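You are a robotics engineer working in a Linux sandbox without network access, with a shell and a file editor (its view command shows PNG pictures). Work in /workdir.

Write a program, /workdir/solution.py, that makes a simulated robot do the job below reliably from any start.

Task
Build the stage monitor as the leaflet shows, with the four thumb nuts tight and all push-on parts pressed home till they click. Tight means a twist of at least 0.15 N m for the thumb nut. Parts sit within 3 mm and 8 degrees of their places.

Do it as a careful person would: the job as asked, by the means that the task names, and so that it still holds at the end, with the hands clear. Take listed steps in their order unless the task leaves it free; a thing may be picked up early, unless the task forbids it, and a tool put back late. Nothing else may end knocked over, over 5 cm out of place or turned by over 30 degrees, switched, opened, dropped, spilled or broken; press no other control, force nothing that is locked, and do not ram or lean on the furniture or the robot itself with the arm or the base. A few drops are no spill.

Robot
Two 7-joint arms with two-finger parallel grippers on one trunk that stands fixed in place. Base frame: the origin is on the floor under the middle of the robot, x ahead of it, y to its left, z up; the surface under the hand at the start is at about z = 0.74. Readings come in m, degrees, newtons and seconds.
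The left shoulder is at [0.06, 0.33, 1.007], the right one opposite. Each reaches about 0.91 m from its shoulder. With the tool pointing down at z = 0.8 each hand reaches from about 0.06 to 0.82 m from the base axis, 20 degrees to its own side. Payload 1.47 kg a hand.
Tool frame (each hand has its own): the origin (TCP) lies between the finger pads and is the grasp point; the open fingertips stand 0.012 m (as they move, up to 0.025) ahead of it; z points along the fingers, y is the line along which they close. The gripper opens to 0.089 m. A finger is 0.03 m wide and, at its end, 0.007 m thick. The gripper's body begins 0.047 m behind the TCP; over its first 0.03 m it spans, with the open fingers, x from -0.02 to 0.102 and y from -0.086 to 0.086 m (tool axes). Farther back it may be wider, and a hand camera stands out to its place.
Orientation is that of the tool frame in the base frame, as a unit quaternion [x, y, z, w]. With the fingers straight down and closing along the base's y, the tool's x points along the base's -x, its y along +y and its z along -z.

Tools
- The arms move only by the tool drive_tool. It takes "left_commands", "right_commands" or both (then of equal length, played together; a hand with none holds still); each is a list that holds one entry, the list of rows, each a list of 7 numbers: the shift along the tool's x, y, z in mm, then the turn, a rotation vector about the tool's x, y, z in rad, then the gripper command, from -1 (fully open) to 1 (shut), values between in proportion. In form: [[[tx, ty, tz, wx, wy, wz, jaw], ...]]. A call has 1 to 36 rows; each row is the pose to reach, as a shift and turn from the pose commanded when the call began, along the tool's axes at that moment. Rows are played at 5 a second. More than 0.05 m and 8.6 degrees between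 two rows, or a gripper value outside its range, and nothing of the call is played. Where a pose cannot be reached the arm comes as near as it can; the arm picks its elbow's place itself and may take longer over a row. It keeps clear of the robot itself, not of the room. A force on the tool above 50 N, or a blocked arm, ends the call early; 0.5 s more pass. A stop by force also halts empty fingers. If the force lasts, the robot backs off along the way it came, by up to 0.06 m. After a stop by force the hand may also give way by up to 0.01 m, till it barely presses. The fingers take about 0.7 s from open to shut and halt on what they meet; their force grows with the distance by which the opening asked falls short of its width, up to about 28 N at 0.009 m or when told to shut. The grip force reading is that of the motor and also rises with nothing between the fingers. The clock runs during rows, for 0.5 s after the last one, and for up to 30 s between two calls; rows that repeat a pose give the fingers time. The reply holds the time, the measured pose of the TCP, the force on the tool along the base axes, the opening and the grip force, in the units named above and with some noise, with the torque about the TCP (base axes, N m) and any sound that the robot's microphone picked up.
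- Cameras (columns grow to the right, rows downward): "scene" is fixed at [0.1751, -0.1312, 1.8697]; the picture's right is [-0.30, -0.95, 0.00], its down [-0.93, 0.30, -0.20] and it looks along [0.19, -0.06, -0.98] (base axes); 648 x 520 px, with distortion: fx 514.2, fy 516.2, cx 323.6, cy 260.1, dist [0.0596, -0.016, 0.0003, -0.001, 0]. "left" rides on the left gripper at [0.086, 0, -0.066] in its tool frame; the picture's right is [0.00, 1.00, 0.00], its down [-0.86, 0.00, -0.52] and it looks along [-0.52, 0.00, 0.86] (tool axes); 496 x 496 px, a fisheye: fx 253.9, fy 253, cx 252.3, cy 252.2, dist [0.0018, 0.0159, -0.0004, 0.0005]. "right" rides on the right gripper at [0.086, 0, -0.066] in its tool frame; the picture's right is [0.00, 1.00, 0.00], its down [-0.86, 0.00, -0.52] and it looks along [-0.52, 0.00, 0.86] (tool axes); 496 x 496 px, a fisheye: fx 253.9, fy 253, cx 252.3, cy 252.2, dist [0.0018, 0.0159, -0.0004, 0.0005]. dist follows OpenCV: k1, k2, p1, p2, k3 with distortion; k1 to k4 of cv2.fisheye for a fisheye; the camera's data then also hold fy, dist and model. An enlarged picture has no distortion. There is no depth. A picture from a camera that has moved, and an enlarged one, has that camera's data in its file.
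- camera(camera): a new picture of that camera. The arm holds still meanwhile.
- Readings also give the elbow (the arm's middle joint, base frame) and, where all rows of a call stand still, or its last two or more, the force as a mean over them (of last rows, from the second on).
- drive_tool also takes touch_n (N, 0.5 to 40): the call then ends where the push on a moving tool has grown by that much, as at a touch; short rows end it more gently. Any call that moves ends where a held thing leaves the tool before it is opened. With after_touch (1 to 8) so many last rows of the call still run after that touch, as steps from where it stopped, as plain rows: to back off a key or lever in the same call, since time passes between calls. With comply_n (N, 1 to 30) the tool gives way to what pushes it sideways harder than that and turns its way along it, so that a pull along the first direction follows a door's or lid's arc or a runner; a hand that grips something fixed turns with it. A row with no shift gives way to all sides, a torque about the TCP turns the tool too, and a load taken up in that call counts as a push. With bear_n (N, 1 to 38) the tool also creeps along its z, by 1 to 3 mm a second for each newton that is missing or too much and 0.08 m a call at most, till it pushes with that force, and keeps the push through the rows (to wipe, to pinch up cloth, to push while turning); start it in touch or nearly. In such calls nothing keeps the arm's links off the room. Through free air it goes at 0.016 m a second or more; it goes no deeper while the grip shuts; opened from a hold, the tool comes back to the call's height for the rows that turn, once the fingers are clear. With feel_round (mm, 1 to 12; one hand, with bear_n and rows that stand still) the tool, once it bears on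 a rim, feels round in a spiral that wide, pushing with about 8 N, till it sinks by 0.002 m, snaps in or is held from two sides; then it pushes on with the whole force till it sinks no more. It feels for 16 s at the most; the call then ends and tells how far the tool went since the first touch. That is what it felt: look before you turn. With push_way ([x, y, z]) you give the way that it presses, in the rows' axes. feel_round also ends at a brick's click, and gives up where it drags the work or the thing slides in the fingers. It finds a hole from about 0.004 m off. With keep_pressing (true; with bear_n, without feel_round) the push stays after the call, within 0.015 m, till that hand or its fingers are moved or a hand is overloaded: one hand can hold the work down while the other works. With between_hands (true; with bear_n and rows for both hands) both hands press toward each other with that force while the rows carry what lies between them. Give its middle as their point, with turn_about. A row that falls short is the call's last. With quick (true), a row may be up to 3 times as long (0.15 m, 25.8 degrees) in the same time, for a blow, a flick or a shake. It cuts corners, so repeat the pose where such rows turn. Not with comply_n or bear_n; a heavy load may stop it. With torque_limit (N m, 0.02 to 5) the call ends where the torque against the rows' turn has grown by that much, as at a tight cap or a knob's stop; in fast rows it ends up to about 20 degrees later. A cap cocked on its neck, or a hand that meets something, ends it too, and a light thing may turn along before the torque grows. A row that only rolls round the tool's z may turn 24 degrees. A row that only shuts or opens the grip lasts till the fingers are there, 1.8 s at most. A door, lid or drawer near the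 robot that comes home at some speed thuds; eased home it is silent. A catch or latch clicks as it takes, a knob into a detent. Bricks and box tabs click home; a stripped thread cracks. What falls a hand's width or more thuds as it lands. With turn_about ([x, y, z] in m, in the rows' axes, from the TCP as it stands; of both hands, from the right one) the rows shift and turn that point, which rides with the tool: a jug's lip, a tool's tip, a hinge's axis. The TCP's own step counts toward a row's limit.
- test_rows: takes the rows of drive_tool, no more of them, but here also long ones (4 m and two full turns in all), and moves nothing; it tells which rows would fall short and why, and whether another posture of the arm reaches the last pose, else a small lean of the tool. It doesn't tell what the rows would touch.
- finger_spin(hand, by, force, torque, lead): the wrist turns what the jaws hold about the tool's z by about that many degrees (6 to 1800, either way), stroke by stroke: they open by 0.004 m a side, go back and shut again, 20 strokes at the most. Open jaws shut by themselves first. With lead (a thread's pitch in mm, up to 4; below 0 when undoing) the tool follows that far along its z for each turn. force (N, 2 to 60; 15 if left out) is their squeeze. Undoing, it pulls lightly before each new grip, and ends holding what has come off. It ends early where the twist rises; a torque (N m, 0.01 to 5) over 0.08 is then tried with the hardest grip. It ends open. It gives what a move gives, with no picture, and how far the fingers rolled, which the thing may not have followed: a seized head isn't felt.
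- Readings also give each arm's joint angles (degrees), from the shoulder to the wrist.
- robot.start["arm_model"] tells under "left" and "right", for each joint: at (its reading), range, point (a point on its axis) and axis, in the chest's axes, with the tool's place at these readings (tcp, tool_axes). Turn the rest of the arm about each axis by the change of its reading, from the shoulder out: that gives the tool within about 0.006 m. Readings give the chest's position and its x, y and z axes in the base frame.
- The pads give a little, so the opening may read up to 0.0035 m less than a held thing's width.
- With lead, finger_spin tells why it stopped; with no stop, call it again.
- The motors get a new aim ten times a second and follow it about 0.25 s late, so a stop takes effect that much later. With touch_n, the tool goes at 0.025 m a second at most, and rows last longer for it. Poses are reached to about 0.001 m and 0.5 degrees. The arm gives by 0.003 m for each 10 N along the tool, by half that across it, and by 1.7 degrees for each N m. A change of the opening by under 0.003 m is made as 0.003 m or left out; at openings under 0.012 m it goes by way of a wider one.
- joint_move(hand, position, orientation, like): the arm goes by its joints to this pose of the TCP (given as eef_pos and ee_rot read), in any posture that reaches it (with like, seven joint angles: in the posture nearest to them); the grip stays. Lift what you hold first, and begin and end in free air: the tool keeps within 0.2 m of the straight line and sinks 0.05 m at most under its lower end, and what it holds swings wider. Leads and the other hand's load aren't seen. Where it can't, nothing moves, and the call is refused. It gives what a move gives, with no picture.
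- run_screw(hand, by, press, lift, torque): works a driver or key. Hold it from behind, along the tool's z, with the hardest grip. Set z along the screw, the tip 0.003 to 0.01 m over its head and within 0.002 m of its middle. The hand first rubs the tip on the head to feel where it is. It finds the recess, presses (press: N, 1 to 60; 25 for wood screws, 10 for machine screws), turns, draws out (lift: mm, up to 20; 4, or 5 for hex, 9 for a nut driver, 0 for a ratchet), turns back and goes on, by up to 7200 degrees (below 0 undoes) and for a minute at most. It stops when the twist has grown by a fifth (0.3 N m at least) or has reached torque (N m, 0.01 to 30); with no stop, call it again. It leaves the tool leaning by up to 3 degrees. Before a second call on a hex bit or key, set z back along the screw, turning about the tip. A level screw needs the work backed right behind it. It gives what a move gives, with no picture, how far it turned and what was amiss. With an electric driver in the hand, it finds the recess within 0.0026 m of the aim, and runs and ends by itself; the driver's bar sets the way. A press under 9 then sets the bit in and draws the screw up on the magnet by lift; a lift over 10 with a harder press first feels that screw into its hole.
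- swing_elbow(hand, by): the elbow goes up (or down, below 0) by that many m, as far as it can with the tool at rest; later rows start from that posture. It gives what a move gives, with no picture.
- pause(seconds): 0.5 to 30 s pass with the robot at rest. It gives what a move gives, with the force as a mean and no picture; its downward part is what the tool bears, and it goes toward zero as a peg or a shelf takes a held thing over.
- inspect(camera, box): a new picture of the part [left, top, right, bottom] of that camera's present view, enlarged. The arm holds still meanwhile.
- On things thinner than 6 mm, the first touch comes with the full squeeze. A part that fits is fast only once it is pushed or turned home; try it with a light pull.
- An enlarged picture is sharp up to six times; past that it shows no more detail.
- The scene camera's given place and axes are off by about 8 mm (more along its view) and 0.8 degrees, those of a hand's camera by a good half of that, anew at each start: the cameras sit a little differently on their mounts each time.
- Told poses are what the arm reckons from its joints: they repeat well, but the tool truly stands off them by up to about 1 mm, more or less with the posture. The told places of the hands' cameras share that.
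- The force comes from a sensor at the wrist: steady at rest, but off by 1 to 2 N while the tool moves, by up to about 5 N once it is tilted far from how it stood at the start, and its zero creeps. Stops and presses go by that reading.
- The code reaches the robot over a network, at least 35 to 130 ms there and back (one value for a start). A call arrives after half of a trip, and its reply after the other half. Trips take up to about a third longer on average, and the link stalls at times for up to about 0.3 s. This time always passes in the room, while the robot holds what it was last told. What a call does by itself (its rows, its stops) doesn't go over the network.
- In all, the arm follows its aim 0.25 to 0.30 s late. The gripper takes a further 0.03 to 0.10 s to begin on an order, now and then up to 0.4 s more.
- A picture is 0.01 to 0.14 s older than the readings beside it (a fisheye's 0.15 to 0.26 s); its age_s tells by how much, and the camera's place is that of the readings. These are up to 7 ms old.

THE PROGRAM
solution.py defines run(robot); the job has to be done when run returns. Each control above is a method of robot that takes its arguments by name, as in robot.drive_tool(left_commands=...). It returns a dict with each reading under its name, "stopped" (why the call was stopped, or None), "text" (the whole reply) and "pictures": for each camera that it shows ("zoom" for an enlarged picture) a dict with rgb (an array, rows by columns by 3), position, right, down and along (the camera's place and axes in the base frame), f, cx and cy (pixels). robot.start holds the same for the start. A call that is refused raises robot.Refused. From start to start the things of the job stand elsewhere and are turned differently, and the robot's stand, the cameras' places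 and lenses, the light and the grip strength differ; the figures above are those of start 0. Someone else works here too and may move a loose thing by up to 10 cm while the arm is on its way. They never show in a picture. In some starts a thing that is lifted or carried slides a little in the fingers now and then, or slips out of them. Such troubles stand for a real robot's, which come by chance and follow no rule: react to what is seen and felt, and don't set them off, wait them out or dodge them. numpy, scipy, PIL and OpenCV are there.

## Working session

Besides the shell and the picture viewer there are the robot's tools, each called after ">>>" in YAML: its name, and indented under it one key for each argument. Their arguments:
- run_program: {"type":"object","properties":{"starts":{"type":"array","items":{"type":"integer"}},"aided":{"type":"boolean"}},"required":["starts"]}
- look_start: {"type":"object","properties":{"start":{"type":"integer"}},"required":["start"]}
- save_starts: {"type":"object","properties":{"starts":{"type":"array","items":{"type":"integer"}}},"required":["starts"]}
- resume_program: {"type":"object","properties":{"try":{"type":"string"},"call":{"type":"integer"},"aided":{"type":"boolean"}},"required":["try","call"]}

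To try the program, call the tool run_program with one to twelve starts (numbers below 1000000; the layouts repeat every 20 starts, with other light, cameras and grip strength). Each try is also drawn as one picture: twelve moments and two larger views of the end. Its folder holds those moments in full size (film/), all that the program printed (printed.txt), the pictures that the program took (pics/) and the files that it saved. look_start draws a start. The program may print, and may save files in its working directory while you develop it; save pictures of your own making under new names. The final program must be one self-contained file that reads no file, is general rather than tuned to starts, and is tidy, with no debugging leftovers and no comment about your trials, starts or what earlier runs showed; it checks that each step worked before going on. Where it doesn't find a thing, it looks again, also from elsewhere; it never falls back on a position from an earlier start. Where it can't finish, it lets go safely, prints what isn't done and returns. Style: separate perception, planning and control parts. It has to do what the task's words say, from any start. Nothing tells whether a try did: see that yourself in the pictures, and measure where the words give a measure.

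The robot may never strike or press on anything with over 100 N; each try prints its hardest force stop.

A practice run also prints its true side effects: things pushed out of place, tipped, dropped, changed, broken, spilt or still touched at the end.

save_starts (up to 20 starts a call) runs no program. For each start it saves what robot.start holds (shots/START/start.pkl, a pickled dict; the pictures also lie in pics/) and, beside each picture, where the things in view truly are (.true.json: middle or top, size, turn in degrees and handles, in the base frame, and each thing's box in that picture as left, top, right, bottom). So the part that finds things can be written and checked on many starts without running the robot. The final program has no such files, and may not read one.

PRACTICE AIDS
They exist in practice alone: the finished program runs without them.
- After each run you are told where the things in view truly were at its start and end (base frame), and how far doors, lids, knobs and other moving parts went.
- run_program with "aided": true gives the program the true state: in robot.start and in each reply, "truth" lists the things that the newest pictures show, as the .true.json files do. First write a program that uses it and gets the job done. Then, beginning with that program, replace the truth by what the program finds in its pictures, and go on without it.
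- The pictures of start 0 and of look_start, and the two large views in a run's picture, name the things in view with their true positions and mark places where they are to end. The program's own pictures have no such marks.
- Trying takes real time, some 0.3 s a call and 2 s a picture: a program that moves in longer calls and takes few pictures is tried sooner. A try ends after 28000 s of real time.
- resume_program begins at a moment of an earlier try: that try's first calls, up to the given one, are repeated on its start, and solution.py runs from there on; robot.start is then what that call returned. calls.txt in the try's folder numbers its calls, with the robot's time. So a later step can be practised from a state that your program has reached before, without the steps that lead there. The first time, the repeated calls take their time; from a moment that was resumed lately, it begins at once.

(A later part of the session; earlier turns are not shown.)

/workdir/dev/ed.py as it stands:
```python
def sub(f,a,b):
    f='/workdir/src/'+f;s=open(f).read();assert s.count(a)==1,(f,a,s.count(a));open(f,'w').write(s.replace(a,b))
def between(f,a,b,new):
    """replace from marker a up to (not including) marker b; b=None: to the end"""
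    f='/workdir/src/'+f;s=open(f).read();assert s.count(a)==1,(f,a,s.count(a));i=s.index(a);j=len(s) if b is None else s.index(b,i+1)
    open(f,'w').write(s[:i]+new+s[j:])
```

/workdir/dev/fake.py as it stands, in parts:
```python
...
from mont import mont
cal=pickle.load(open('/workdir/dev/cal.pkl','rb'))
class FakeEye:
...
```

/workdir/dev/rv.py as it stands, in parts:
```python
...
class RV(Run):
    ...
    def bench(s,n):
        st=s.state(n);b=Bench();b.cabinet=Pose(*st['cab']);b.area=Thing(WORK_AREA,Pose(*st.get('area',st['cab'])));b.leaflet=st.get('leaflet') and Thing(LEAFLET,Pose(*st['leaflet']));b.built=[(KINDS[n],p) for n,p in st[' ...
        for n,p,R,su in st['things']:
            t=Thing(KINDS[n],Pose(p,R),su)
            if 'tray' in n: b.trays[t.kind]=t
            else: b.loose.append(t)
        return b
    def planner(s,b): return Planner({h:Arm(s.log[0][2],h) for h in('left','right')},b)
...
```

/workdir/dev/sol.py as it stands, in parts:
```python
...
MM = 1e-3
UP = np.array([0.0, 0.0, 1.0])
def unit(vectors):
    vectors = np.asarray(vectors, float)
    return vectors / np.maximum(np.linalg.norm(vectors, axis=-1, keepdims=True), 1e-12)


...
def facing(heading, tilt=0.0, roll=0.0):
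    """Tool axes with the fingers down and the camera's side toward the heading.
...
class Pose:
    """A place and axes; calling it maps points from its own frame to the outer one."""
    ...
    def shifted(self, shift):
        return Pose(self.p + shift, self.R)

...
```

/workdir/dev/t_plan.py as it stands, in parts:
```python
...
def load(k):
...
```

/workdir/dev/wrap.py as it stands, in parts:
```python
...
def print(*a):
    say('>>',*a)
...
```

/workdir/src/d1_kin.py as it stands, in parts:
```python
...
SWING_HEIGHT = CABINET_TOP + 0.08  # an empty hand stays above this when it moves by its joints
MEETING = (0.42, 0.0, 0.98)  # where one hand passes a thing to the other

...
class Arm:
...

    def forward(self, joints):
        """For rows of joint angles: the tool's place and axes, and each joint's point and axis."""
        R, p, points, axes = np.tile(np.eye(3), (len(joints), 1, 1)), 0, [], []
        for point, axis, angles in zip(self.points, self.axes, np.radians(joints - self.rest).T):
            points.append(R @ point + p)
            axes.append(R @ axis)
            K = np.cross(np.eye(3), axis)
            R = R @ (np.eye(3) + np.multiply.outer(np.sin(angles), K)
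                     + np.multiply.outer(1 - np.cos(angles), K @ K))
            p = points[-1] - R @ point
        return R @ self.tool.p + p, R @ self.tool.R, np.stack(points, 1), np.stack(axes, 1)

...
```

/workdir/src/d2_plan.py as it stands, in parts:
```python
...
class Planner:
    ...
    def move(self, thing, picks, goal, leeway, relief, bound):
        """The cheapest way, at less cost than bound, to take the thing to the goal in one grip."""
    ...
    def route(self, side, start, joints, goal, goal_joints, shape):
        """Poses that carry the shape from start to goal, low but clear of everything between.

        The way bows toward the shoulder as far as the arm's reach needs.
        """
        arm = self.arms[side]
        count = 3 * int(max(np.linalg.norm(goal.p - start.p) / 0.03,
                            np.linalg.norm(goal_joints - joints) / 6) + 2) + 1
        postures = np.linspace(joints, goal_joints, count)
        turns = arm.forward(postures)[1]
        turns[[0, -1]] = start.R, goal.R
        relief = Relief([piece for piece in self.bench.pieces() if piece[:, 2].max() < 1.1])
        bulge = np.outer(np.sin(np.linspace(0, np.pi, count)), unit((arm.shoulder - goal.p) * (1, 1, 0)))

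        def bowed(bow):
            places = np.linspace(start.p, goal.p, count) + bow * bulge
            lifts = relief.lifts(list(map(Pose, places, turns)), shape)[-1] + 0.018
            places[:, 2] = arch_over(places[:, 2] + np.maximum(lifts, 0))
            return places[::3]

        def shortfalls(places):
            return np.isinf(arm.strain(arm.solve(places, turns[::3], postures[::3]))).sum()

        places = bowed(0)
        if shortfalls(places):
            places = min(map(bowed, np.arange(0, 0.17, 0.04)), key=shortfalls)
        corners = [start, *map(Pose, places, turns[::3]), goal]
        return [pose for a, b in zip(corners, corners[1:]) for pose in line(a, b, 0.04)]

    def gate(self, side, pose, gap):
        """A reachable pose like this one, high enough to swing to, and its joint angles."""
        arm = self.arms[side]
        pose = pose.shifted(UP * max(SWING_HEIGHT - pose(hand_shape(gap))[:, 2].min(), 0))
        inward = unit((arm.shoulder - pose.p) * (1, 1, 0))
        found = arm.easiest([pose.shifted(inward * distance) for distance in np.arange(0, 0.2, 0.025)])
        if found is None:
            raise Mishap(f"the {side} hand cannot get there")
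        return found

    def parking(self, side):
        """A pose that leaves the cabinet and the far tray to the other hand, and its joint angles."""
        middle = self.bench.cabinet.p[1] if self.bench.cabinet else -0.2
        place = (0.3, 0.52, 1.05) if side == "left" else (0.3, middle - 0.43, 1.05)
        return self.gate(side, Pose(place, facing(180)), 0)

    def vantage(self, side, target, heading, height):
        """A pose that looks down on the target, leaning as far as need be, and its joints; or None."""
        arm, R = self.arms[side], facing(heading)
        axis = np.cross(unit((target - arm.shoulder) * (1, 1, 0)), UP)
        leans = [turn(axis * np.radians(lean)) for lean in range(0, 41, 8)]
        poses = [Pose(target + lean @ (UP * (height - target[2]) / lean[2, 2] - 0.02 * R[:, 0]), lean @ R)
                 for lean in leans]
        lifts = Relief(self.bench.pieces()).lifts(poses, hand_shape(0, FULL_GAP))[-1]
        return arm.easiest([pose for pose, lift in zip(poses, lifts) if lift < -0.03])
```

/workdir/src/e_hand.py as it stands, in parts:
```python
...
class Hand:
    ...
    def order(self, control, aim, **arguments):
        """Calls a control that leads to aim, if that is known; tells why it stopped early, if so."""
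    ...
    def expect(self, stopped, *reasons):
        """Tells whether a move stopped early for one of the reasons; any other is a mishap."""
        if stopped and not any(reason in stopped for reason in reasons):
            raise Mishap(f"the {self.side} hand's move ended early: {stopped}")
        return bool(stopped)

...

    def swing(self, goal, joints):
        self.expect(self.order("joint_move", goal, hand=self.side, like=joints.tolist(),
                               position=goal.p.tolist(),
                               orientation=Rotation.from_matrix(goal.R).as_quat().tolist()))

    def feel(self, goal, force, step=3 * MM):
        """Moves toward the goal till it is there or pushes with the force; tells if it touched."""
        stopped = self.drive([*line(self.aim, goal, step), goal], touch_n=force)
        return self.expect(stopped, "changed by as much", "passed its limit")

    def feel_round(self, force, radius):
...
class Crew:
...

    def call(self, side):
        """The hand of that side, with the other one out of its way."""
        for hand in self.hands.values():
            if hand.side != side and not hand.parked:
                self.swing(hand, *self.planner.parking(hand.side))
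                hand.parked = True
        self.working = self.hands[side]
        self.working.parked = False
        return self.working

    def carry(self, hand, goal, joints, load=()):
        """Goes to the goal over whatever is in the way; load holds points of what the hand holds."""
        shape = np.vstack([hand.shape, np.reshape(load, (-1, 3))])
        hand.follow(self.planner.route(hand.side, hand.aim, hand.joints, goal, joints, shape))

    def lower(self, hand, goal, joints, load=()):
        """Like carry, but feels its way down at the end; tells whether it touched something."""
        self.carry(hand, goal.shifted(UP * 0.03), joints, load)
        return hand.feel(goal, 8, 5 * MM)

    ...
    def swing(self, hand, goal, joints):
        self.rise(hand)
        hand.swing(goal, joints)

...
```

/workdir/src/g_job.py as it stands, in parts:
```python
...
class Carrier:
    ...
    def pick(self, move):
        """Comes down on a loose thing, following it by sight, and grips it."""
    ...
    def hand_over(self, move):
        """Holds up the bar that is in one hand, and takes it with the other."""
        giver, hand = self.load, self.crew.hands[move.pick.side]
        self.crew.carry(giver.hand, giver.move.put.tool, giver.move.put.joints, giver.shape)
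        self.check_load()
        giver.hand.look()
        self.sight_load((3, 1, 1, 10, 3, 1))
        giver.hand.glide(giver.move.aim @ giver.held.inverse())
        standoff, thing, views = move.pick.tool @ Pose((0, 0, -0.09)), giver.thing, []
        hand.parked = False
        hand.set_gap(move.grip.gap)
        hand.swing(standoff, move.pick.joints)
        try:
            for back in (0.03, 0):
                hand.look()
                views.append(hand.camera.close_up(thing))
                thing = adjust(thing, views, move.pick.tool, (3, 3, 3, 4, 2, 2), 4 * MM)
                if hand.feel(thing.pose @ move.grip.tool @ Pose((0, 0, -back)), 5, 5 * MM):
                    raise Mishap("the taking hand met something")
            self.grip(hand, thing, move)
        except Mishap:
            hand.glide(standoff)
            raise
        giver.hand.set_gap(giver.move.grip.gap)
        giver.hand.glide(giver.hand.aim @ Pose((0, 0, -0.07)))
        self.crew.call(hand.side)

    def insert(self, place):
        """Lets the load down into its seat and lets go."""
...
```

```bash
cd /workdir && grep -a -n -B6 -A3 "passed its limit" runs/023_start124/log.txt | grep -a -v "^--" | grep -a -B6 -A3 "joint_move" | cut -c1-260 | head -70; echo; cat src/c3_bench.py | sed -n 60,220p
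```

```text
    @property
    def tall(self):
        return [Thing(CABINET, self.cabinet), *filter(None, [self.leaflet])]

    def pieces(self, without=None):
        if self.cabinet is None:
            return []
        things = [*self.tall, *self.trays.values(), *self.loose, *self.fitted]
        return [self.area.pose(KEEP_OUT),
                *(piece for thing in things if thing is not without for piece in thing.pieces)]

    def of_kind(self, kind):
        return [thing for thing in self.loose if thing.kind is kind]

    def missing(self, kind):
        return kind.count - sum(thing.kind is kind for thing in self.loose + self.fitted)

    def forget(self, thing):
        self.loose = [other for other in self.loose if other is not thing]

    def distrust(self, thing):
        """Forgets a thing that could not be taken; the next search passes over an unlikely one."""
        self.forget(thing)
        if thing.has_tumbled:
            self.phantoms.append(replace(thing, support=0))

    def level(self, point):
        """The height of the surface under a point."""
        if Thing(CABINET, self.cabinet).covers(point):
            return CABINET_TOP
        tray = self.trays.get(TRAYS["left" if self.cabinet.local(point)[1] > 0 else "right"])
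        return TRAY_FLOOR if tray is None or tray.covers(point) else TABLE

    def sight_cabinet(self, view, point, in_front=(), guesses=()):
        """Takes the cabinet's pose anew, so that it agrees with this camera round the point.

        It is looked for near where it was and at the guesses. Tells whether the view bears it out.
        """
        was = Pose(self.cabinet.at_height(CABINET_TOP).p, turn_z(self.cabinet.heading))
        hiding = [was.local(piece) for thing in (*self.fitted, *in_front) for piece in thing.pieces]
        kind = replace(CABINET, patches=[replace(patch, behind=hiding) for patch in CABINET.patches])

        def fit(pose, shift, spin, reach):
            return adjust(Thing(kind, pose), [view], Pose(pose(was.local(point))),
                          (shift, shift, 1, 0, 0, spin), reach * MM)

        def better(now, start, margin):
            moved = fit(fit(start, 8, 3, 16).pose, 4, 2, 5)
            return moved if moved.support > now.support + margin else now

        now = better(fit(was, 2, 0.5, 3), was, 0.03)
        if now.support < 0.8:
            for start in [*guesses, *map(was.shifted, ring(14, 0, count=6))]:
                now = better(now, start, 0.12)
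        self.cabinet_lost = now.support < 0.5
        if not self.cabinet_lost:
            self.cabinet = now.pose
        return not self.cabinet_lost

    def shows_seated(self, camera, kind, place):
        """Whether a close view shows the part straight in its seat, if not yet home."""
        seat = self.seat(place)
        view = camera.close_up(Thing(kind, seat))
        starts = [Thing(kind.seated, seat.shifted(UP * rise))
                  for rise in np.arange(0, kind.play + 5 * MM, 2.5 * MM)]
        fits = [adjust(start, [view], Pose(start.middle), (2, 2, 1.5, 1, 1, 1), 4 * MM) for start in starts]

        def offset(thing):
            return seat.local(thing.middle) - kind.middle

        fit = max(fits, key=lambda thing: thing.support - np.hypot(*offset(thing)[:2]) / 0.02)
        return (fit.support > kind.least_support and fit.tilt < 6
                and np.hypot(*offset(fit)[:2]) < 3.5 * MM and offset(fit)[2] < kind.play + MM)

    def in_plain_view(self, thing, view):
        """Whether the thing is in the work area, near enough, and hidden by nothing large."""
        middle, seen = thing.middle, view.camera.local(thing.middle)
        ray = np.linspace(middle, view.camera.p, 80)
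        hidden = any(other.covers(ray[ray[:, 2] < other.top[2]]).any() for other in self.tall
                     if other.kind is LEAFLET or middle[2] < CABINET_TOP - 0.03)
        return (self.area.covers(middle) and not hidden
                and angle_between(middle - view.camera.p, -UP) < 48
                and view.frames(view.pixels(seen)) and view.unhidden(seen, 0.01))

    def find_tray(self, camera, kind, centre):
        guesses = match(kind, camera.wide, np.r_[centre[:2], TABLE], 0.14, 0.3)[:3]
        if guesses:
            view = camera.close_up(guesses[0])
            tray = best(refine(guess, [view], 0.008, rise=0.5) for guess in guesses)
            if tray.support > 0.25:
                self.trays[kind] = tray

    def check(self, camera):
        """Forgets the loose things that are no longer where they were."""
        for thing in self.loose:
            if self.in_plain_view(thing, camera.wide):
                now = refine(thing, [camera.close_up(thing)], 4 * MM, rise=1)
                if now.support < 0.5 * thing.support:
                    self.forget(thing)

    def search_racks(self, camera):
        """A bar can only stand upright in its rack."""
        for tray in self.trays.values():
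            for seat in tray.kind.seats:
                guess = Thing(BAR, tray.pose @ Pose(np.array(seat) * MM))
                if self.missing(BAR) and self.in_plain_view(guess, camera.wide):
                    view = camera.close_up(guess)
                    thing = best(refine(Thing(BAR, guess.pose @ Pose((0, aside * MM, 0))), [view],
                                        2 * MM, rise=1) for aside in (0, -2, 2, -4, 4))
                    if thing.support > 0.6:
                        self.admit(thing, camera.wide)

    def search_leaning(self, camera, kind, centre):
        """A plate that has fallen may rest on other things at any height and slope."""
        for poses in match_circle(kind, camera.wide, centre):
            guesses = [Thing(kind, pose) for pose in poses]
            if self.in_plain_view(guesses[0], camera.wide):
                view = camera.close_up(guesses[0])
                thing = best(adjust(guess, [view], Pose(guess.middle), (8, 8, 15, 10, 10, 10), 10 * MM)
                             for guess in guesses)
                if thing.support > FAINT_SUPPORT:
                    self.doubts.append(thing)

    def search(self, camera, kind, centre, thorough):
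        """Looks for missing things of the kind on the level of centre, in the squares round it."""
        if kind is BAR:
            self.search_racks(camera)
        if not self.missing(kind):
            return
        half, wide, rests = 0.125, camera.wide, [*kind.rests, *kind.tumbles * thorough]
        guesses = [guess for x, y in itertools.product((-half, half), repeat=2)
                   for guess in match(kind, wide, centre + (x, y, 0), half, 0.3, rests)]
        on_top = centre[2] > CABINET_TOP - 0.01
        looks, tried, faint = self.missing(kind) + 5, [], []
        for guess in sorted(guesses, key=lambda guess: -guess.support):
            if len(tried) == looks or not self.missing(kind):
                break
            known = [thing for thing in self.loose + self.fitted + self.phantoms
                     if thing.kind is kind or thing.support > AMPLE_SUPPORT
                     and (thing.kind.size < 0.05 or not on_top)]
            level = self.level(guess.pose(kind.core))
            if ((level == CABINET_TOP) == on_top and self.in_plain_view(guess, wide)
                    and not any(clash(guess, other, wide) for other in known + tried)):
                tried.append(guess)
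                for thing in identify(kind, camera.close_up(guess), guess.middle, level, rests)[:1]:
                    if thing.support > AMPLE_SUPPORT and not thorough:
                        self.admit(thing, wide)
                    elif thing.support > FAINT_SUPPORT:
                        faint.append(thing)
        self.doubts += sorted(faint, key=lambda thing: -thing.support)[:self.missing(kind) + 1]

    def admit(self, thing, view):
        """Takes the thing in, in place of any that explain the same spot less well."""
        rivals = [other for other in self.loose if clash(thing, other, view)]
        rivals += [other for other in self.fitted
                   if np.linalg.norm(other.middle - thing.middle) < 8 * MM and other.kind is not GASKET]
        if self.missing(thing.kind) and all(other.support < thing.support - 0.1 for other in rivals):
            self.loose = [other for other in self.loose if other not in rivals] + [thing]
```

```bash
cd /workdir && grep -a -n -B8 -A4 ">>.*left hand's move ended early" runs/023_start124/log.txt | cut -c1-230 | head -64; sed -n 1,60p src/c3_bench.py; grep -n "KEEP_OUT" -B3 -A3 src/b_things.py
```

```text
239-237 340 r pause p [300.0, -684.3, 1050.0] h-180 t0 F [0, 0, 0] gap 34.1 {'seconds': 0.5}  
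240-# fit cabinet [238] s0.80 [0.5 0.0 -0.2] [0.0 0.0 0.0] at [441.1 -254.5 798.3] t0
241-# fit cabinet [238] s0.80 [0.5 0.0 -0.2] [0.0 0.0 0.0] at [441.1 -254.4 798.3] t0
242-# fit cabinet [238] s0.80 [-0.0 -0.0 -0.1] [0.0 0.0 0.0] at [441.1 -254.5 798.2] t0
243-# seated woofer 239 True s0.88 [1.1 -0.4 0.9] t0.5
244-# ==== thumb nut (-45, 17, 8.5) call 239 t 340
245-# PICK r [426 -557 751] t0 c0.4(g0.0 p0.0 u0.3) gap31 h30/120 t0/0 lift0.0
246-240 342 l joint p [561.3, 153.4, 1035.4] h68 t2 F [1, -9, -3] gap 32.5  stopped (left hand): the force on the tool passed its limit at 50 N (the readings are from after the stop); th ['stopped (left hand): the force on the too
247:# >> thumb nut: the left hand's move ended early: stopped (left hand): the force on the tool passed its limit at 50 N (the readings are from after the stop); the commanded pose is now the measured one
248-# ==== thumb nut (-45, 17, 8.5) call 240 t 342
249-# PICK r [426 -557 751] t0 c0.5(g0.0 p0.0 u0.3) gap31 h-105/-60 t0/0 lift0.0
250-241 344 l joint p [550.5, 160.4, 1040.2] h70 t4 F [-1, -5, 1] gap 32.5  stopped (left hand): the force on the tool passed its limit at 52 N (the readings are from after the stop); th ['stopped (left hand): the force on the too
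251:# >> thumb nut: the left hand's move ended early: stopped (left hand): the force on the tool passed its limit at 52 N (the readings are from after the stop); the commanded pose is now the measured one
252-# ==== thumb nut (-45, 17, 8.5) call 241 t 344
253-# PICK r [426 -557 751] t0 c0.6(g0.0 p0.1 u0.4) gap31 h-90/-15 t0/0 lift0.0
254-242 346 l joint p [539.0, 240.7, 1051.3] h86 t4 F [0, 0, 0] gap 32.5  stopped (left hand): the force on the tool passed its limit at 50 N (the readings are from after the stop); th ['stopped (left hand): the force on the tool 
255:# >> thumb nut: the left hand's move ended early: stopped (left hand): the force on the tool passed its limit at 50 N (the readings are from after the stop); the commanded pose is now the measured one
256-# ==== thumb nut (-45, 17, 8.5) call 242 t 346
257-# PICK r [426 -557 751] t0 c0.5(g0.0 p0.0 u0.3) gap31 h45/105 t0/0 lift0.0
258-243 348 l joint p [528.5, 252.3, 1052.9] h90 t5 F [1, -1, -1] gap 32.5  stopped (left hand): the force on the tool passed its limit at 55 N (the readings are from after the stop); th ['stopped (left hand): the force on the too
259:# >> thumb nut: the left hand's move ended early: stopped (left hand): the force on the tool passed its limit at 55 N (the readings are from after the stop); the commanded pose is now the measured one
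260-# ==== thumb nut (-45, 17, 8.5) call 243 t 348
261-# PICK r [426 -557 751] t0 c0.6(g0.0 p0.1 u0.4) gap31 h-120/-0 t0/0 lift0.0
262-244 350 l joint p [521.4, 251.4, 1052.7] h92 t5 F [1, -2, -1] gap 36.3  stopped (left hand): the force on the tool passed its limit at 62 N (the readings are from after the stop); th ['stopped (left hand): the force on the too
263:# >> thumb nut: the left hand's move ended early: stopped (left hand): the force on the tool passed its limit at 62 N (the readings are from after the stop); the commanded pose is now the measured one
264-# ==== thumb nut (-45, 17, 8.5) call 244 t 350
265-# PICK r [426 -557 751] t0 c0.5(g0.0 p0.1 u0.3) gap31 h15/120 t0/0 lift0.0
266-245 353 l joint p [516.0, 249.4, 1050.9] h93 t6 F [-1, -1, 0] gap 43.7  stopped (left hand): the force on the tool passed its limit at 54 N (the readings are from after the stop); th ['stopped (left hand): the force on the too
267:# >> thumb nut: the left hand's move ended early: stopped (left hand): the force on the tool passed its limit at 54 N (the readings are from after the stop); the commanded pose is now the measured one
268-# ==== thumb nut (-45, 17, 8.5) call 245 t 353
269-# PICK r [426 -557 751] t0 c0.7(g0.2 p0.0 u0.3) gap31 h30/60 t0/0 lift0.0
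270-246 356 l joint p [299.4, 520.0, 1050.4] h-180 t0 F [0, 0, 0] gap 43.7   
271-247 357 r drive p [299.4, -684.2, 1048.6] h180 t1 F [0, 0, 0] gap 30.7   
--
731-573 1512 r pause p [300.0, -689.6, 1050.2] h180 t0 F [1, 0, 0] gap 46.8 {'seconds': 0.5}  
732-# fit cabinet [574] s0.92 [0.6 0.1 -0.2] [0.0 0.0 -0.1] at [439.9 -259.1 798.3] t0
733-# fit cabinet [574] s0.93 [0.6 0.1 -0.2] [0.0 0.0 -0.1] at [439.9 -259.1 798.3] t0
734-# fit cabinet [574] s0.92 [0.0 0.0 -0.1] [0.0 0.0 -0.0] at [439.9 -259.1 798.1] t0
735-# seated guard bar 575 True s0.83 [-0.5 -0.0 0.3] t0.1
736-# ==== fuse (-66, -14, -18) call 575 t 1512
737-# PICK r [308 -632 753] t86 c4.2(g0.7 p0.6 u2.3) gap27 h163/59 t21/65 lift8.5
738-576 1516 l joint p [550.5, 175.5, 1031.7] h42 t0 F [1, -6, -2] gap 0.0  stopped (left hand): the force on the tool passed its limit at 50 N (the readings are from after the stop); th ['stopped (left hand): the force on the too
739:# >> fuse: the left hand's move ended early: stopped (left hand): the force on the tool passed its limit at 50 N (the readings are from after the stop); the commanded pose is now the measured one
740-# ==== fuse (-66, -14, -18) call 576 t 1516
741-# PICK r [308 -632 753] t86 c4.7(g0.7 p0.8 u2.6) gap27 h163/59 t21/65 lift8.5
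742-577 1519 l joint p [543.4, 178.3, 1034.1] h43 t4 F [1, -2, 0] gap 0.0  stopped (left hand): the force on the tool passed its limit at 55 N (the readings are from after the stop); th ['stopped (left hand): the force on the tool
743:# >> fuse: the left hand's move ended early: stopped (left hand): the force on the tool passed its limit at 55 N (the readings are from after the stop); the commanded pose is now the measured one
744-# ==== fuse (-66, -14, -18) call 577 t 1519
745-# PICK r [308 -632 753] t86 c5.1(g0.7 p1.1 u2.7) gap27 h163/59 t21/65 lift8.5
746-578 1521 l joint p [537.3, 181.5, 1039.5] h45 t6 F [1, -1, 2] gap 0.0  stopped (left hand): the force on the tool passed its limit at 55 N (the readings are from after the stop); th ['stopped (left hand): the force on the tool
747:# >> fuse: the left hand's move ended early: stopped (left hand): the force on the tool passed its limit at 55 N (the readings are from after the stop); the commanded pose is now the measured one
748-# ==== fuse (-66, -14, -18) call 578 t 1521
749-# PICK r [308 -632 753] t86 c5.0(g0.7 p0.6 u3.1) gap27 h163/59 t21/65 lift8.5
750-579 1524 l joint p [535.6, 180.5, 1040.4] h46 t7 F [2, -2, 1] gap 0.0  stopped (left hand): the force on the tool passed its limit at 57 N (the readings are from after the stop); th ['stopped (left hand): the force on the tool
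751:# >> fuse: the left hand's move ended early: stopped (left hand): the force on the tool passed its limit at 57 N (the readings are from after the stop); the commanded pose is now the measured one
752-# ==== fuse (-66, -14, -18) call 579 t 1524
753-# PICK r [308 -632 753] t86 c5.9(g0.7 p1.4 u3.2) gap27 h163/59 t21/65 lift8.5
754-580 1526 l joint p [533.8, 182.0, 1042.4] h46 t9 F [0, -1, 1] gap 0.0  stopped (left hand): the force on the tool passed its limit at 64 N (the readings are from after the stop); th ['stopped (left hand): the force on the tool
755:# >> fuse: the left hand's move ended early: stopped (left hand): the force on the tool passed its limit at 64 N (the readings are from after the stop); the commanded pose is now the measured one
756-# ==== fuse (-66, -14, -18) call 580 t 1526
757-# PICK r [308 -632 753] t86 c7.0(g0.6 p1.9 u3.7) gap27 h163/59 t8/78 lift8.2
758-581 1529 l joint p [532.1, 181.7, 1044.2] h47 t11 F [0, 0, 1] gap 0.0  stopped (left hand): the force on the tool passed its limit at 56 N (the readings are from after the stop); th ['stopped (left hand): the force on the tool
759:# >> fuse: the left hand's move ended early: stopped (left hand): the force on the tool passed its limit at 56 N (the readings are from after the stop); the commanded pose is now the measured one
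760-# ==== fuse (-66, -14, -18) call 581 t 1529
class Camera:
    """The camera of one hand, with what has been learnt about its mount and its colours."""

    def __init__(self, robot, side):
        self.robot, self.side = robot, side
        self.mount, self.gains = np.zeros(6), np.ones(3)
        self.wide = None

    def glance(self, tool, gap):
        picture = self.robot.camera(camera=self.side)["pictures"][self.side]
        self.wide = View(picture, tool, gap, self.mount, self.gains)
        return self.wide

    def zoom(self, point, half):
        """An enlarged view of a ball round the point, from where the last glance was taken."""
        wide, edge = self.wide, len(self.wide.rgb)
        seen = wide.camera.local(point)
        pixels = wide.pixels(seen + ring(half / MM, 0) @ turn_onto(UP, unit(seen)).T)
        radius = np.clip(np.ptp(pixels, axis=0).max() / 2, 0.07 * edge, 0.36 * edge)
        centre = np.clip((pixels.min(0) + pixels.max(0)) / 2, radius, edge - radius)
        box = [int(value) for value in (*(centre - radius), *(centre + radius))]
        picture = self.robot.inspect(camera=self.side, box=box)["pictures"]["zoom"]
        return View(picture, wide.tool, wide.gap, self.mount, self.gains)

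    def close_up(self, thing):
        return self.zoom(thing.middle, thing.kind.size + 0.015)


FAINT_SUPPORT, AMPLE_SUPPORT = 0.35, 0.75


def clash(a, b, view):
    """Whether two things lay claim to the same spot of a picture."""
    def within(thing, other):
        core = view.project(thing.pose(thing.kind.core))
        return any(beyond_hull(view.project(piece), core) < 0 for piece in other.pieces)

    return (a.kind is b.kind or a.kind.size <= b.kind.size) and within(a, b) or (
        (a.kind is b.kind or b.kind.size < a.kind.size) and within(b, a))


class Bench:
    """What is known of the table: the cabinet, the leaflet, the trays and the parts."""

    def __init__(self):
        self.cabinet, self.leaflet, self.area = None, None, None
        self.cabinet_lost = False  # the last look did not show it where it was
        self.trays = {}
        self.loose = []
        self.doubts = []  # loose things that are still to be seen from other sides
        self.phantoms = []  # what other sides did not bear out
        self.built = []  # the kind and seat of each part that is in place

    def seat(self, place):
        return self.cabinet @ Pose(np.array(place) * MM)

    @property
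    def fitted(self):
        return [Thing(kind, self.seat(place)) for kind, place in self.built]

209-# Round the cabinet's first place: the strip of table that is worked on, and the far left corner,
210-# which the hands keep out of.
211-WORK_AREA = Kind("work area", [], [block((-208, 360), (-650, 490), (0,))])
212:KEEP_OUT = np.array([(140, 455, 600), (370, 250, 600), (900, 250, 600), (140, 900, 600)]) * MM
213-
214-
215-def tray(name, tone, racks, seats=()):
```

```bash
cd /workdir && ls runs/023_start124 runs/023_start124/film; ls shots | head -30; cat shots/4/pics/*scene.true.json | python3 -c "
import json,sys
d=json.load(sys.stdin)
for t in (d if isinstance(d,list) else d.get('things',d)): print(str(t)[:220])
" | head -40
```

```text
runs/023_start124:
calls.txt
film
film.png
log.pkl
log.txt
pics
printed.txt
solution.py

runs/023_start124/film:
00_0s.png
01_43s.png
02_77s.png
03_123s.png
04_177s.png
05_252s.png
06_353s.png
07_608s.png
08_989s.png
09_1170s.png
10_1375s.png
11_1537s.png
0
1
10
11
12
13
14
15
16
17
18
19
2
3
4
5
6
7
8
9
{'name': 'woofer gasket', 'centre': [0.357, 0.09, 0.755], 'size': [0.114, 0.114, 0.005], 'yaw': -90.0, 'tilt': 0, 'foot_top_z': [0.753, 0.758], 'box': [116, 205, 164, 242]}
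{'name': 'yellow-cone woofer', 'centre': [0.525, 0.106, 0.782], 'size': [0.114, 0.114, 0.074], 'yaw': 92.0, 'tilt': 0, 'foot_top_z': [0.745, 0.819], 'box': [151, 158, 220, 202]}
{'name': 'dome tweeter', 'centre': [0.537, -0.495, 0.763], 'size': [0.05, 0.05, 0.035], 'yaw': -90.0, 'tilt': 0, 'foot_top_z': [0.745, 0.78], 'box': [405, 294, 435, 324]}
{'name': 'port tube', 'centre': [0.562, -0.565, 0.764], 'size': [0.042, 0.042, 0.059], 'yaw': -81.0, 'tilt': 84, 'foot_top_z': [0.74, 0.788], 'box': [442, 301, 485, 336]}
{'name': 'port tube', 'centre': [0.537, -0.65, 0.774], 'size': [0.042, 0.042, 0.059], 'yaw': -90.0, 'tilt': 0, 'foot_top_z': [0.745, 0.804], 'box': [491, 326, 524, 370]}
{'name': 'thumb nut', 'centre': [0.38, -0.48, 0.751], 'size': [0.021, 0.02, 0.013], 'yaw': -90.0, 'tilt': 0, 'foot_top_z': [0.745, 0.758], 'box': [347, 354, 360, 370]}
{'name': 'thumb nut', 'centre': [0.596, -0.644, 0.746], 'size': [0.021, 0.02, 0.013], 'yaw': 164.0, 'tilt': 0, 'foot_top_z': [0.74, 0.753]}
{'name': 'thumb nut', 'centre': [0.426, -0.557, 0.751], 'size': [0.021, 0.02, 0.013], 'yaw': 90.0, 'tilt': 0, 'foot_top_z': [0.745, 0.758], 'box': [404, 363, 419, 378]}
{'name': 'thumb nut', 'centre': [0.393, -0.675, 0.751], 'size': [0.021, 0.02, 0.013], 'yaw': -121.0, 'tilt': 0, 'foot_top_z': [0.745, 0.758], 'box': [460, 419, 477, 437]}
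{'name': 'tweeter horn', 'centre': [0.455, -0.495, 0.757], 'size': [0.058, 0.058, 0.024], 'yaw': -90.0, 'tilt': 0, 'foot_top_z': [0.745, 0.769], 'box': [371, 320, 409, 357]}
{'name': 'guard bar', 'centre': [0.478, -0.008, 0.771], 'size': [0.014, 0.158, 0.046], 'yaw': -90.0, 'tilt': 0, 'foot_top_z': [0.748, 0.794], 'box': [172, 190, 234, 235]}
{'name': 'guard bar', 'centre': [0.478, -0.05, 0.771], 'size': [0.014, 0.158, 0.046], 'yaw': -90.0, 'tilt': 0, 'foot_top_z': [0.748, 0.794]}
{'name': 'rubber bumper', 'centre': [0.341, -0.488, 0.753], 'size': [0.022, 0.021, 0.016], 'yaw': 50.0, 'tilt': 0, 'foot_top_z': [0.745, 0.761], 'box': [334, 371, 348, 388]}
{'name': 'rubber bumper', 'centre': [0.31, -0.536, 0.753], 'size': [0.022, 0.021, 0.016], 'yaw': -90.0, 'tilt': 0, 'foot_top_z': [0.745, 0.761], 'box': [345, 401, 360, 420]}
{'name': 'rubber bumper', 'centre': [0.28, -0.58, 0.753], 'size': [0.022, 0.021, 0.016], 'yaw': 106.0, 'tilt': 0, 'foot_top_z': [0.745, 0.761], 'box': [356, 432, 372, 451]}
{'name': 'rubber bumper', 'centre': [0.328, -0.668, 0.753], 'size': [0.022, 0.021, 0.016], 'yaw': -77.0, 'tilt': 0, 'foot_top_z': [0.745, 0.761], 'box': [430, 446, 448, 467]}
```

View /workdir/runs/023_start124/film/11_1537s.png

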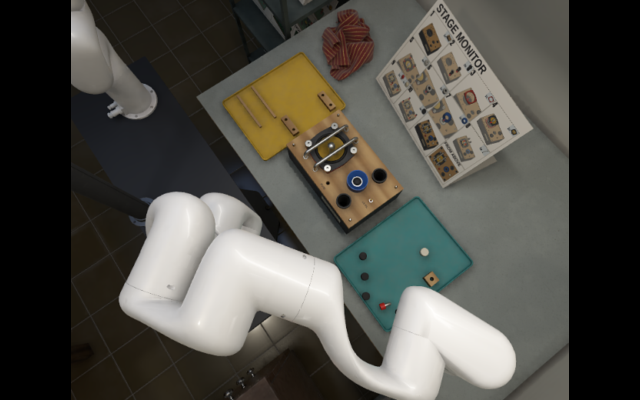

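```bash
cd /workdir && grep -a -n " l joint\| l drive" runs/023_start124/log.txt | cut -c1-90 | awk 'NR>1' | grep -B2 "^246:\|^738:" | head; cat src/f_scout.py
```

```text
237:235 336 l drive p [442.6, -193.6, 875.1] h0 t1 F [0, 0, 0] gap 32.5   
238:236 338 l drive p [442.1, -193.3, 945.0] h0 t1 F [0, 0, 0] gap 32.5   
246:240 342 l joint p [561.3, 153.4, 1035.4] h68 t2 F [1, -9, -3] gap 32.5  stopped (left 
--
727:571 1509 l drive p [440.1, -174.6, 900.3] h-45 t0 F [-1, 0, 0] gap 0.0 {'touch_n': 4} 
730:572 1511 l drive p [440.1, -174.3, 944.1] h-45 t0 F [-1, 0, 0] gap 0.0   
738:576 1516 l joint p [550.5, 175.5, 1031.7] h42 t0 F [1, -6, -2] gap 0.0  stopped (left 
# ======================================================================================
# The job
# ======================================================================================

class Scout:
    """Sends the hands' cameras round the table to find what is on it."""

    # In the base frame: x, y, the tool's heading and the hand.
    OVERVIEWS = [(0.5, -0.25, 180, "right"), (0.45, -0.2, -90, "right"), (0.5, 0.1, 180, "left"),
                 (0.45, -0.5, 180, "right")]
    # Over the cabinet: the way along it, the tool's heading and its height.
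    CALIBRATION_VIEWS = [(0, 180, 1.05), (-0.07, -90, 0.98), (0.05, 0, 1.05), (0.07, 90, 0.98),
                         (-0.05, -135, 1.0)]
    # From a tray's middle: ahead, away from the cabinet, the tool's heading and its height.
    TRAY_VIEWS = [(0, 0.03, 180, 1.05), (0, 0, 0, 1.0), (-0.1, 0.15, 180, 1.0), (0.1, 0.15, 180, 1.0),
                  (0.14, -0.1, 180, 1.0), (-0.14, -0.1, 90, 1.0), (0, 0, -90, 0.96)]
    # From the cabinet's middle: ahead, to the left and the tool's heading.
    CABINET_VIEWS = [(0, 0, 180), (0, 0, 0), (-0.15, -0.07, 180), (-0.15, 0.07, 180),
                     (0.15, -0.05, -90), (0.15, 0.05, 90)]

    def __init__(self, crew):
        self.crew, self.bench = crew, crew.bench
        self.calibrated = set()
        self.vain_rounds = 0  # how often in a row it has looked everywhere without success

    def get_bearings(self):
        """Finds the cabinet, calibrates both cameras on it, and finds the trays and the parts."""
        for side in TRAYS:
            if side not in self.calibrated:
                if not self.calibrated:
                    self.find_cabinet()
                self.calibrate(side)
                self.survey_tray(SEARCH_ORDER, side, self.TRAY_VIEWS[0], thorough=False)
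        self.find(SEARCH_ORDER)

    def find_cabinet(self):
        bench = self.bench
        for x, y, heading, side in self.OVERVIEWS:
            centre = np.array([x, y, CABINET_TOP])
            camera = self.crew.look_at(centre, heading, 1.1, side)
            guesses = match(CABINET, camera.wide, centre, 0.22, 0.2 if bench.built else 0.35) if camera else []
            poses = [guess.pose for guess in guesses[:4]]
            if poses and not self.calibrated:
                bench.cabinet, bench.area = poses[0], Thing(WORK_AREA, poses[0])
                return
            poses = [pose for pose in poses if abs(wrap(pose.heading - bench.cabinet.heading)) < 60]
            if poses and bench.sight_cabinet(camera.wide, bench.cabinet.p, guesses=poses):
                return
        raise Mishap("the cabinet is not to be seen")

    def calibrate(self, side):
        """Learns how the camera sits on its mount, and where the cabinet is, from several sides."""
        bench, hand, wides, views = self.bench, self.crew.call(side), [], []
        hand.set_gap(0)
        hand.camera.mount = np.zeros(6)
        for along, heading, height in self.CALIBRATION_VIEWS:
            if camera := self.crew.look_at(bench.cabinet((0, along, 0)), heading, height, side):
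                if not wides:
                    camera.gains = camera.wide.gains = colour_gains(camera.wide, bench.cabinet)
                wides.append(camera.wide)
                views += [camera.zoom(bench.cabinet((0, y, 0)), 0.11) for y in (-0.075, 0.075)]
        mount, cabinet, support = calibrate(views, bench.cabinet, 2 * MM if self.calibrated else 10 * MM)
        if np.median(support) < 0.4:
            self.calibrated.clear()
            raise Mishap(f"the {side} camera does not show the cabinet clearly")
        hand.camera.mount, bench.cabinet = mount, cabinet
        bench.leaflet = bench.leaflet or find_leaflet(wides, cabinet)
        self.calibrated.add(side)

    def find(self, kinds, near=None):
        """Looks round till no part of these kinds is missing, in the likeliest places first."""
        def missing(side=None):
            return any(self.bench.missing(kind) for kind in kinds if side in (None, kind.side))

        for heading in (180, 0):
            if near is not None and missing():
                level = self.bench.level(near)
                self.survey(kinds, np.r_[near[:2], level], heading, level + 0.25)
        views = self.TRAY_VIEWS if near is not None else [*self.TRAY_VIEWS[1:], self.TRAY_VIEWS[0]]
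        skipped = []
        for side, view in itertools.product(TRAYS, views):
            if missing(side):
                self.survey_tray(kinds, side, view)
            else:
                skipped.append((side, view))
        for x, y, heading in self.CABINET_VIEWS:
            if missing():
                target = self.bench.cabinet((x, y, 0))
                self.survey(kinds, np.r_[target[:2], self.bench.level(target)], heading, 1.05)
        for side, view in skipped:
            if missing():
                self.survey_tray(kinds, side, view)
        self.bench.phantoms.clear()
        self.vain_rounds = self.vain_rounds + 1 if missing() else 0

    def survey_tray(self, kinds, side, view, thorough=True):
        bench, outward = self.bench, 1 if side == "left" else -1
        ahead, away, heading, height = view
        tray = bench.trays.get(TRAYS[side])
        middle = tray.pose.p if tray else bench.area.pose((0, 0.3 * outward, 0))
        target = np.array([middle[0] + ahead, middle[1] + away * outward, TRAY_FLOOR])
        if camera := self.crew.look_at(target, heading, height, side):
            if tray is None or view is self.TRAY_VIEWS[0]:
                bench.find_tray(camera, TRAYS[side], middle)
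            self.search(kinds, camera, target, thorough)

    def survey(self, kinds, target, heading, height):
        if camera := self.crew.look_at(target, heading, height):
            self.search(kinds, camera, target, thorough=True)

    def search(self, kinds, camera, target, thorough):
        """Searches the camera's view round the target for missing parts of these kinds.

        A thorough search also takes in the cabinet's top and things that have tumbled.
        Parts of other kinds are noted where they are plain to see.
        """
        bench = self.bench
        near_cabinet = np.linalg.norm((target - bench.cabinet.p)[:2]) < 0.25
        bench.check(camera)
        for kind in SEARCH_ORDER:
            sought = thorough and kind in kinds
            if sought or kind.side == camera.side:
                bench.search(camera, kind, np.r_[target[:2], TRAY_FLOOR], sought)
            if sought and kind.circle and bench.missing(kind):
                bench.search_leaning(camera, kind, target)
            if sought and near_cabinet:
                bench.search(camera, kind, bench.cabinet.at_height(CABINET_TOP).p, sought)
        doubts, bench.doubts, wide = bench.doubts, [], camera.wide
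        for doubt in sorted(doubts, key=lambda doubt: -doubt.support):
            if (doubt.kind in kinds and bench.missing(doubt.kind)
                    and not any(clash(doubt, thing, wide) for thing in bench.loose)):
                self.study(doubt, wide)

    def study(self, doubt, wide):
        """Takes in a thing that one view suggests, if close looks from three sides bear it out."""
        views = [camera.close_up(doubt) for camera in self.crew.look_round(doubt.middle, 3)]
        thing = triangulate(doubt, views, self.bench.level(doubt.middle)) if views else doubt
        caution = max(0.15 - 0.08 * self.vain_rounds, 0) if thing.has_tumbled and thing.kind.shiny else 0
        if thing.support > thing.kind.least_support + caution:
            self.bench.admit(thing, wide)
        else:
            self.bench.phantoms.append(replace(doubt, support=0))

    def confirm(self, kind, place):
        """Whether a look from one side or another shows the part in its seat."""
        for _ in range(2):
            sighted = False
            for camera in self.crew.look_round(self.bench.seat(place).p, 3):
                sighted |= self.bench.sight_cabinet(camera.wide, self.bench.seat(place).p)
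                if self.bench.shows_seated(camera, kind, place):
                    return True
            if sighted:
                break
            self.find_cabinet()
        return False
```

```bash
cd /workdir && grep -a -c " joint p" runs/0{1[5-9],2[0-3]}_*/log.txt | awk -F: '{split($1,a,"/");r=substr(a[2],1,3);s[r]+=$2}END{for(k in s)print k,s[k]}' | sort; grep -a " joint p.*stopped" runs/0{1[0-9],2[0-2]}_*/log.txt | cut -c1-220 | head -20; dev/py - <<'E'
import pickle
s=pickle.load(open('/workdir/shots/0/start.pkl','rb'))
print(s['arm_model']['left']['range'])
E
```

```text
015 47
016 459
017 887
018 1556
019 818
020 2734
021 984
022 2645
023 752
runs/016_start2/log.txt:529 1344 l joint p [798.5, 208.5, 962.5] h3 t25 F [0, 0, 0] gap 26.9  stopped (left hand): the arm was blocked (forearm on something outside); the commanded pose is now the measure ['the left fore
runs/016_start6/log.txt:549 1406 l joint p [844.2, 168.1, 961.1] h-38 t50 F [-1, 0, 0] gap 26.9  stopped (left hand): the arm was blocked; the commanded pose is now the measured one ['the left forearm leant on something,
runs/016_start6/log.txt:551 1438 l joint p [855.5, 172.0, 963.1] h-26 t48 F [-1, 0, -1] gap 26.9  stopped (left hand): the arm was blocked; the commanded pose is now the measured one ['the left forearm leant on something
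runs/016_start6/log.txt:553 1470 l joint p [855.8, 171.0, 963.3] h-24 t47 F [-1, 0, -1] gap 26.9  stopped (left hand): the arm was blocked (forearm on something outside); the commanded pose is now the measure ['the left 
runs/016_start6/log.txt:555 1502 l joint p [856.7, 168.9, 964.0] h-23 t47 F [-1, 0, -1] gap 26.9  stopped (left hand): the arm was blocked (forearm on something outside); the commanded pose is now the measure ['the left 
runs/016_start6/log.txt:557 1535 l joint p [847.5, 160.8, 964.1] h-20 t46 F [0, 1, -1] gap 26.9  stopped (left hand): the arm was blocked (forearm on something outside); the commanded pose is now the measure ['the left f
runs/018_start53/log.txt:1592 3118 l joint p [190.6, -128.3, 950.3] h-125 t6 F [-1, 0, 1] gap 20.7  stopped (left hand): the arm was blocked (arm near the other arm); the commanded pose is now the measured one ['stopped 
[[-175.0, 175.0], [-116.0, 118.0], [-175.0, 175.0], [-3.0, 181.0], [-175.0, 175.0], [-95.0, 178.0], [-175.0, 175.0]]
```

```bash
cd /workdir && cat src/a_geometry.py; grep -a ">>" runs/023_*/log.txt | grep -v "left hand's move ended early: stopped (left hand): the force" | cut -c1-200
```

```text
"""Builds the stage monitor of the leaflet with a two-armed robot.

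Sections: geometry, the things of the job, perception, planning, control, the job.
Lengths are in metres and angles in degrees unless a name or a factor says otherwise.
"""
import itertools
from contextlib import suppress
from dataclasses import dataclass, replace
from functools import cache, cached_property

import cv2
import numpy as np
from scipy import ndimage
from scipy.spatial import ConvexHull
from scipy.spatial.transform import Rotation

# ======================================================================================
# Geometry
# ======================================================================================

MM = 1e-3
UP = np.array([0.0, 0.0, 1.0])


def unit(vectors):
    vectors = np.asarray(vectors, float)
    return vectors / np.maximum(np.linalg.norm(vectors, axis=-1, keepdims=True), 1e-12)


def turn(rotvec):
    """Rotation matrix of a rotation vector in radians."""
    return cv2.Rodrigues(np.asarray(rotvec, float))[0]


def turn_z(angle):
    return turn(UP * np.radians(angle))


def turn_onto(a, b):
    """The shortest rotation that takes the direction a to the direction b."""
    axis = np.cross(a, b)
    if np.linalg.norm(axis) < 1e-9:
        axis = np.cross(a, np.roll(a, 1) + [0.3, -0.2, 0.1])
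    return turn(unit(axis) * np.radians(angle_between(a, b)))


def angle_between(a, b):
    return np.degrees(np.arccos(np.clip(unit(a) @ unit(b), -1, 1)))


def bearing(vector):
    return np.degrees(np.arctan2(vector[1], vector[0]))


def wrap(angle):
    return (angle + 180) % 360 - 180


def facing(heading, tilt=0.0, roll=0.0):
    """Tool axes with the fingers down and the camera's side toward the heading.

    A positive tilt raises the camera's side; roll leans the tool along its closing line.
    """
    down = turn_z(heading) @ np.diag([1.0, -1.0, -1.0])
    return down @ Rotation.from_euler("yx", [tilt, roll], degrees=True).as_matrix()


class Pose:
    """A place and axes; calling it maps points from its own frame to the outer one."""

    def __init__(self, p=(0, 0, 0), R=np.eye(3)):
        self.p, self.R = np.array(p, float), np.array(R, float)

    def __call__(self, points):
        return np.asarray(points) @ self.R.T + self.p

    def __matmul__(self, other):
        return Pose(self(other.p), self.R @ other.R)

    def local(self, points):
        return (np.asarray(points) - self.p) @ self.R

    def inverse(self):
        return Pose(-self.p @ self.R, self.R.T)

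    def shifted(self, shift):
        return Pose(self.p + shift, self.R)

    def at_height(self, z):
        return Pose([self.p[0], self.p[1], z], self.R)

    def nudged(self, twist):
        """Shifted by twist[:3] and turned by twist[3:], both along its own axes."""
        return self @ Pose(twist[:3], turn(twist[3:6]))

    @property
    def axis(self):
        return self.R[:, 2]

    @property
    def heading(self):
        return bearing(self.R[:, 0])


def line(start, goal, step, swing=8.0):
    """Evenly spaced poses that lead from start to goal."""
    twist = Rotation.from_matrix(start.R.T @ goal.R).as_rotvec()
    count = max(np.linalg.norm(goal.p - start.p) / step, np.degrees(np.linalg.norm(twist)) / swing)
    shares = np.linspace(0, 1, int(count) + 2)[1:]
    return [Pose(start.p + (goal.p - start.p) * s, start.R @ turn(twist * s)) for s in shares]


runs/023_start122/log.txt:# >> gasket: the left hand's move ended early: stopped in row 9 (left hand): the held thing left the tool; the commanded pose is now the measured one
runs/023_start122/log.txt:# >> gasket: the left hand's move ended early: stopped in row 5 (left hand): the held thing left the tool; the commanded pose is now the measured one
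runs/023_start124/log.txt:# >> Not done: the fuse at (-66, -14) mm on the cabinet is not fitted.
runs/023_start124/log.txt:# >> Not done: the level knob at (0, -124) mm on the cabinet is not fitted.
runs/023_start124/log.txt:# >> Not done: the bumper at (-79, -134) mm on the cabinet is not fitted.
runs/023_start124/log.txt:# >> Not done: the bumper at (79, -134) mm on the cabinet is not fitted.
runs/023_start124/log.txt:# >> Not done: the bumper at (79, 134) mm on the cabinet is not fitted.
runs/023_start124/log.txt:# >> Not done: the bumper at (-79, 134) mm on the cabinet is not fitted.
runs/023_start125/log.txt:# >> fuse: it is not to be seen in its seat
runs/023_start126/log.txt:# >> port tube: it is no longer where it was
runs/023_start129/log.txt:# >> port tube: it is no longer where it was
runs/023_start136/log.txt:# >> port tube: it is no longer where it was
runs/023_start136/log.txt:# >> fuse: it is no longer where it was
runs/023_start139/log.txt:# >> fuse: it is not to be seen in its seat
runs/023_start139/log.txt:# >> fuse: it is not to be seen in its seat
```

```bash
cd /workdir && cat > /tmp/e1.py <<'E'
import sys; sys.path.insert(0,'/workdir/dev')
from ed import *
between('d2_plan.py','    def parking(self, side):','    def vantage(','''    def parking(self, side):
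        """The poses and joint angles by which a hand leaves the cabinet and the far tray to the other.

        It is drawn in first and turned outward only then, so that it sweeps no wide arc.
        """
        arm, middle = self.arms[side], self.bench.cabinet.p[1] if self.bench.cabinet else -0.2
        pose, joints = self.gate(side, Pose((0.3, middle - 0.43 * arm.mirror, 1.05), facing(180)), 0)
        if joints[0] < PARKING_ANGLE:
            return [(pose, joints)]
        turned = np.r_[PARKING_ANGLE, joints[1:]]
        (place,), (axes,), _, _ = arm.forward(turned[None])
        return [(pose, joints), (Pose(place, axes), turned)]

''')
sub('d1_kin.py','MEETING = (0.42, 0.0, 0.98)','PARKING_ANGLE = -35  # of the shoulder joint of an idle arm, at most\nMEETING = (0.42, 0.0, 0.98)')
between('e_hand.py','    def call(self, side):','    def carry(','''    def call(self, side):
        """The hand of that side, with the other one out of its way."""
        for hand in self.hands.values():
            if hand.side != side and not hand.parked:
                for pose, joints in self.planner.parking(hand.side):
                    self.swing(hand, pose, joints)
                hand.parked = True
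        self.working = self.wake(side)
        return self.working

    def wake(self, side):
        """The hand of that side, turned in again if it was parked."""
        hand = self.hands[side]
        was_parked, hand.parked = hand.parked, False
        for pose, joints in self.planner.parking(side)[:-1] if was_parked else ():
            hand.swing(pose, joints)
        return hand

''')
between('e_hand.py','    def swing(self, goal, joints):','    def feel(','''    def swing(self, goal, joints):
        """Goes by the joints. If that meets something, the hand is drawn in for a tighter arc."""
        stopped = self.order("joint_move", goal, hand=self.side, like=joints.tolist(),
                             position=goal.p.tolist(),
                             orientation=Rotation.from_matrix(goal.R).as_quat().tolist())
        if stopped:
            self.feel(self.pose.shifted(0.1 * self.arm.inward(self.pose.p)), 15, 5 * MM)
        self.expect(stopped)

''')
sub('d1_kin.py','    def forward(self, joints):','''    def inward(self, point):
        """The level direction from a point toward the shoulder."""
        return unit((self.shoulder - point) * (1, 1, 0))

    def forward(self, joints):''')
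sub('d2_plan.py','unit((arm.shoulder - goal.p) * (1, 1, 0))','arm.inward(goal.p)')
sub('d2_plan.py','inward = unit((arm.shoulder - pose.p) * (1, 1, 0))','inward = arm.inward(pose.p)')
sub('d2_plan.py','np.cross(unit((target - arm.shoulder) * (1, 1, 0)), UP)','np.cross(UP, arm.inward(target))')
sub('g_job.py','''        giver, hand = self.load, self.crew.hands[move.pick.side]
''','''        giver, hand = self.load, self.crew.wake(move.pick.side)
''')
sub('g_job.py','        hand.parked = False\n','')
E
python3 /tmp/e1.py; grep -n "parked\|parking" src/*.py dev/probe.py dev/drop.py dev/spoil.py | grep -v "^src/e_hand"; cat dev/build.sh; cat dev/ed.py
```

```text
src/d2_plan.py:390:    def parking(self, side):
dev/probe.py:50:      hands={n:(h.camera.mount,h.camera.gains,h.jaw,h.parked) for n,h in s.crew.hands.items()})
dev/probe.py:69:        h=scout.crew.hands[n];h.camera.mount,h.camera.gains,h.jaw,h.parked=m,g,j,p
#!/bin/bash
# usage: build.sh [extra files...]  -> solution.py with dev logging
cd /workdir; cat src/*.py "$@" dev/wrap.py > solution.py; cat src/*.py > dev/sol.py; python3 -c "import ast;ast.parse(open('solution.py').read())"
def sub(f,a,b):
    f='/workdir/src/'+f;s=open(f).read();assert s.count(a)==1,(f,a,s.count(a));open(f,'w').write(s.replace(a,b))
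def between(f,a,b,new):
    """replace from marker a up to (not including) marker b; b=None: to the end"""
    f='/workdir/src/'+f;s=open(f).read();assert s.count(a)==1,(f,a,s.count(a));i=s.index(a);j=len(s) if b is None else s.index(b,i+1)
    open(f,'w').write(s[:i]+new+s[j:])
```

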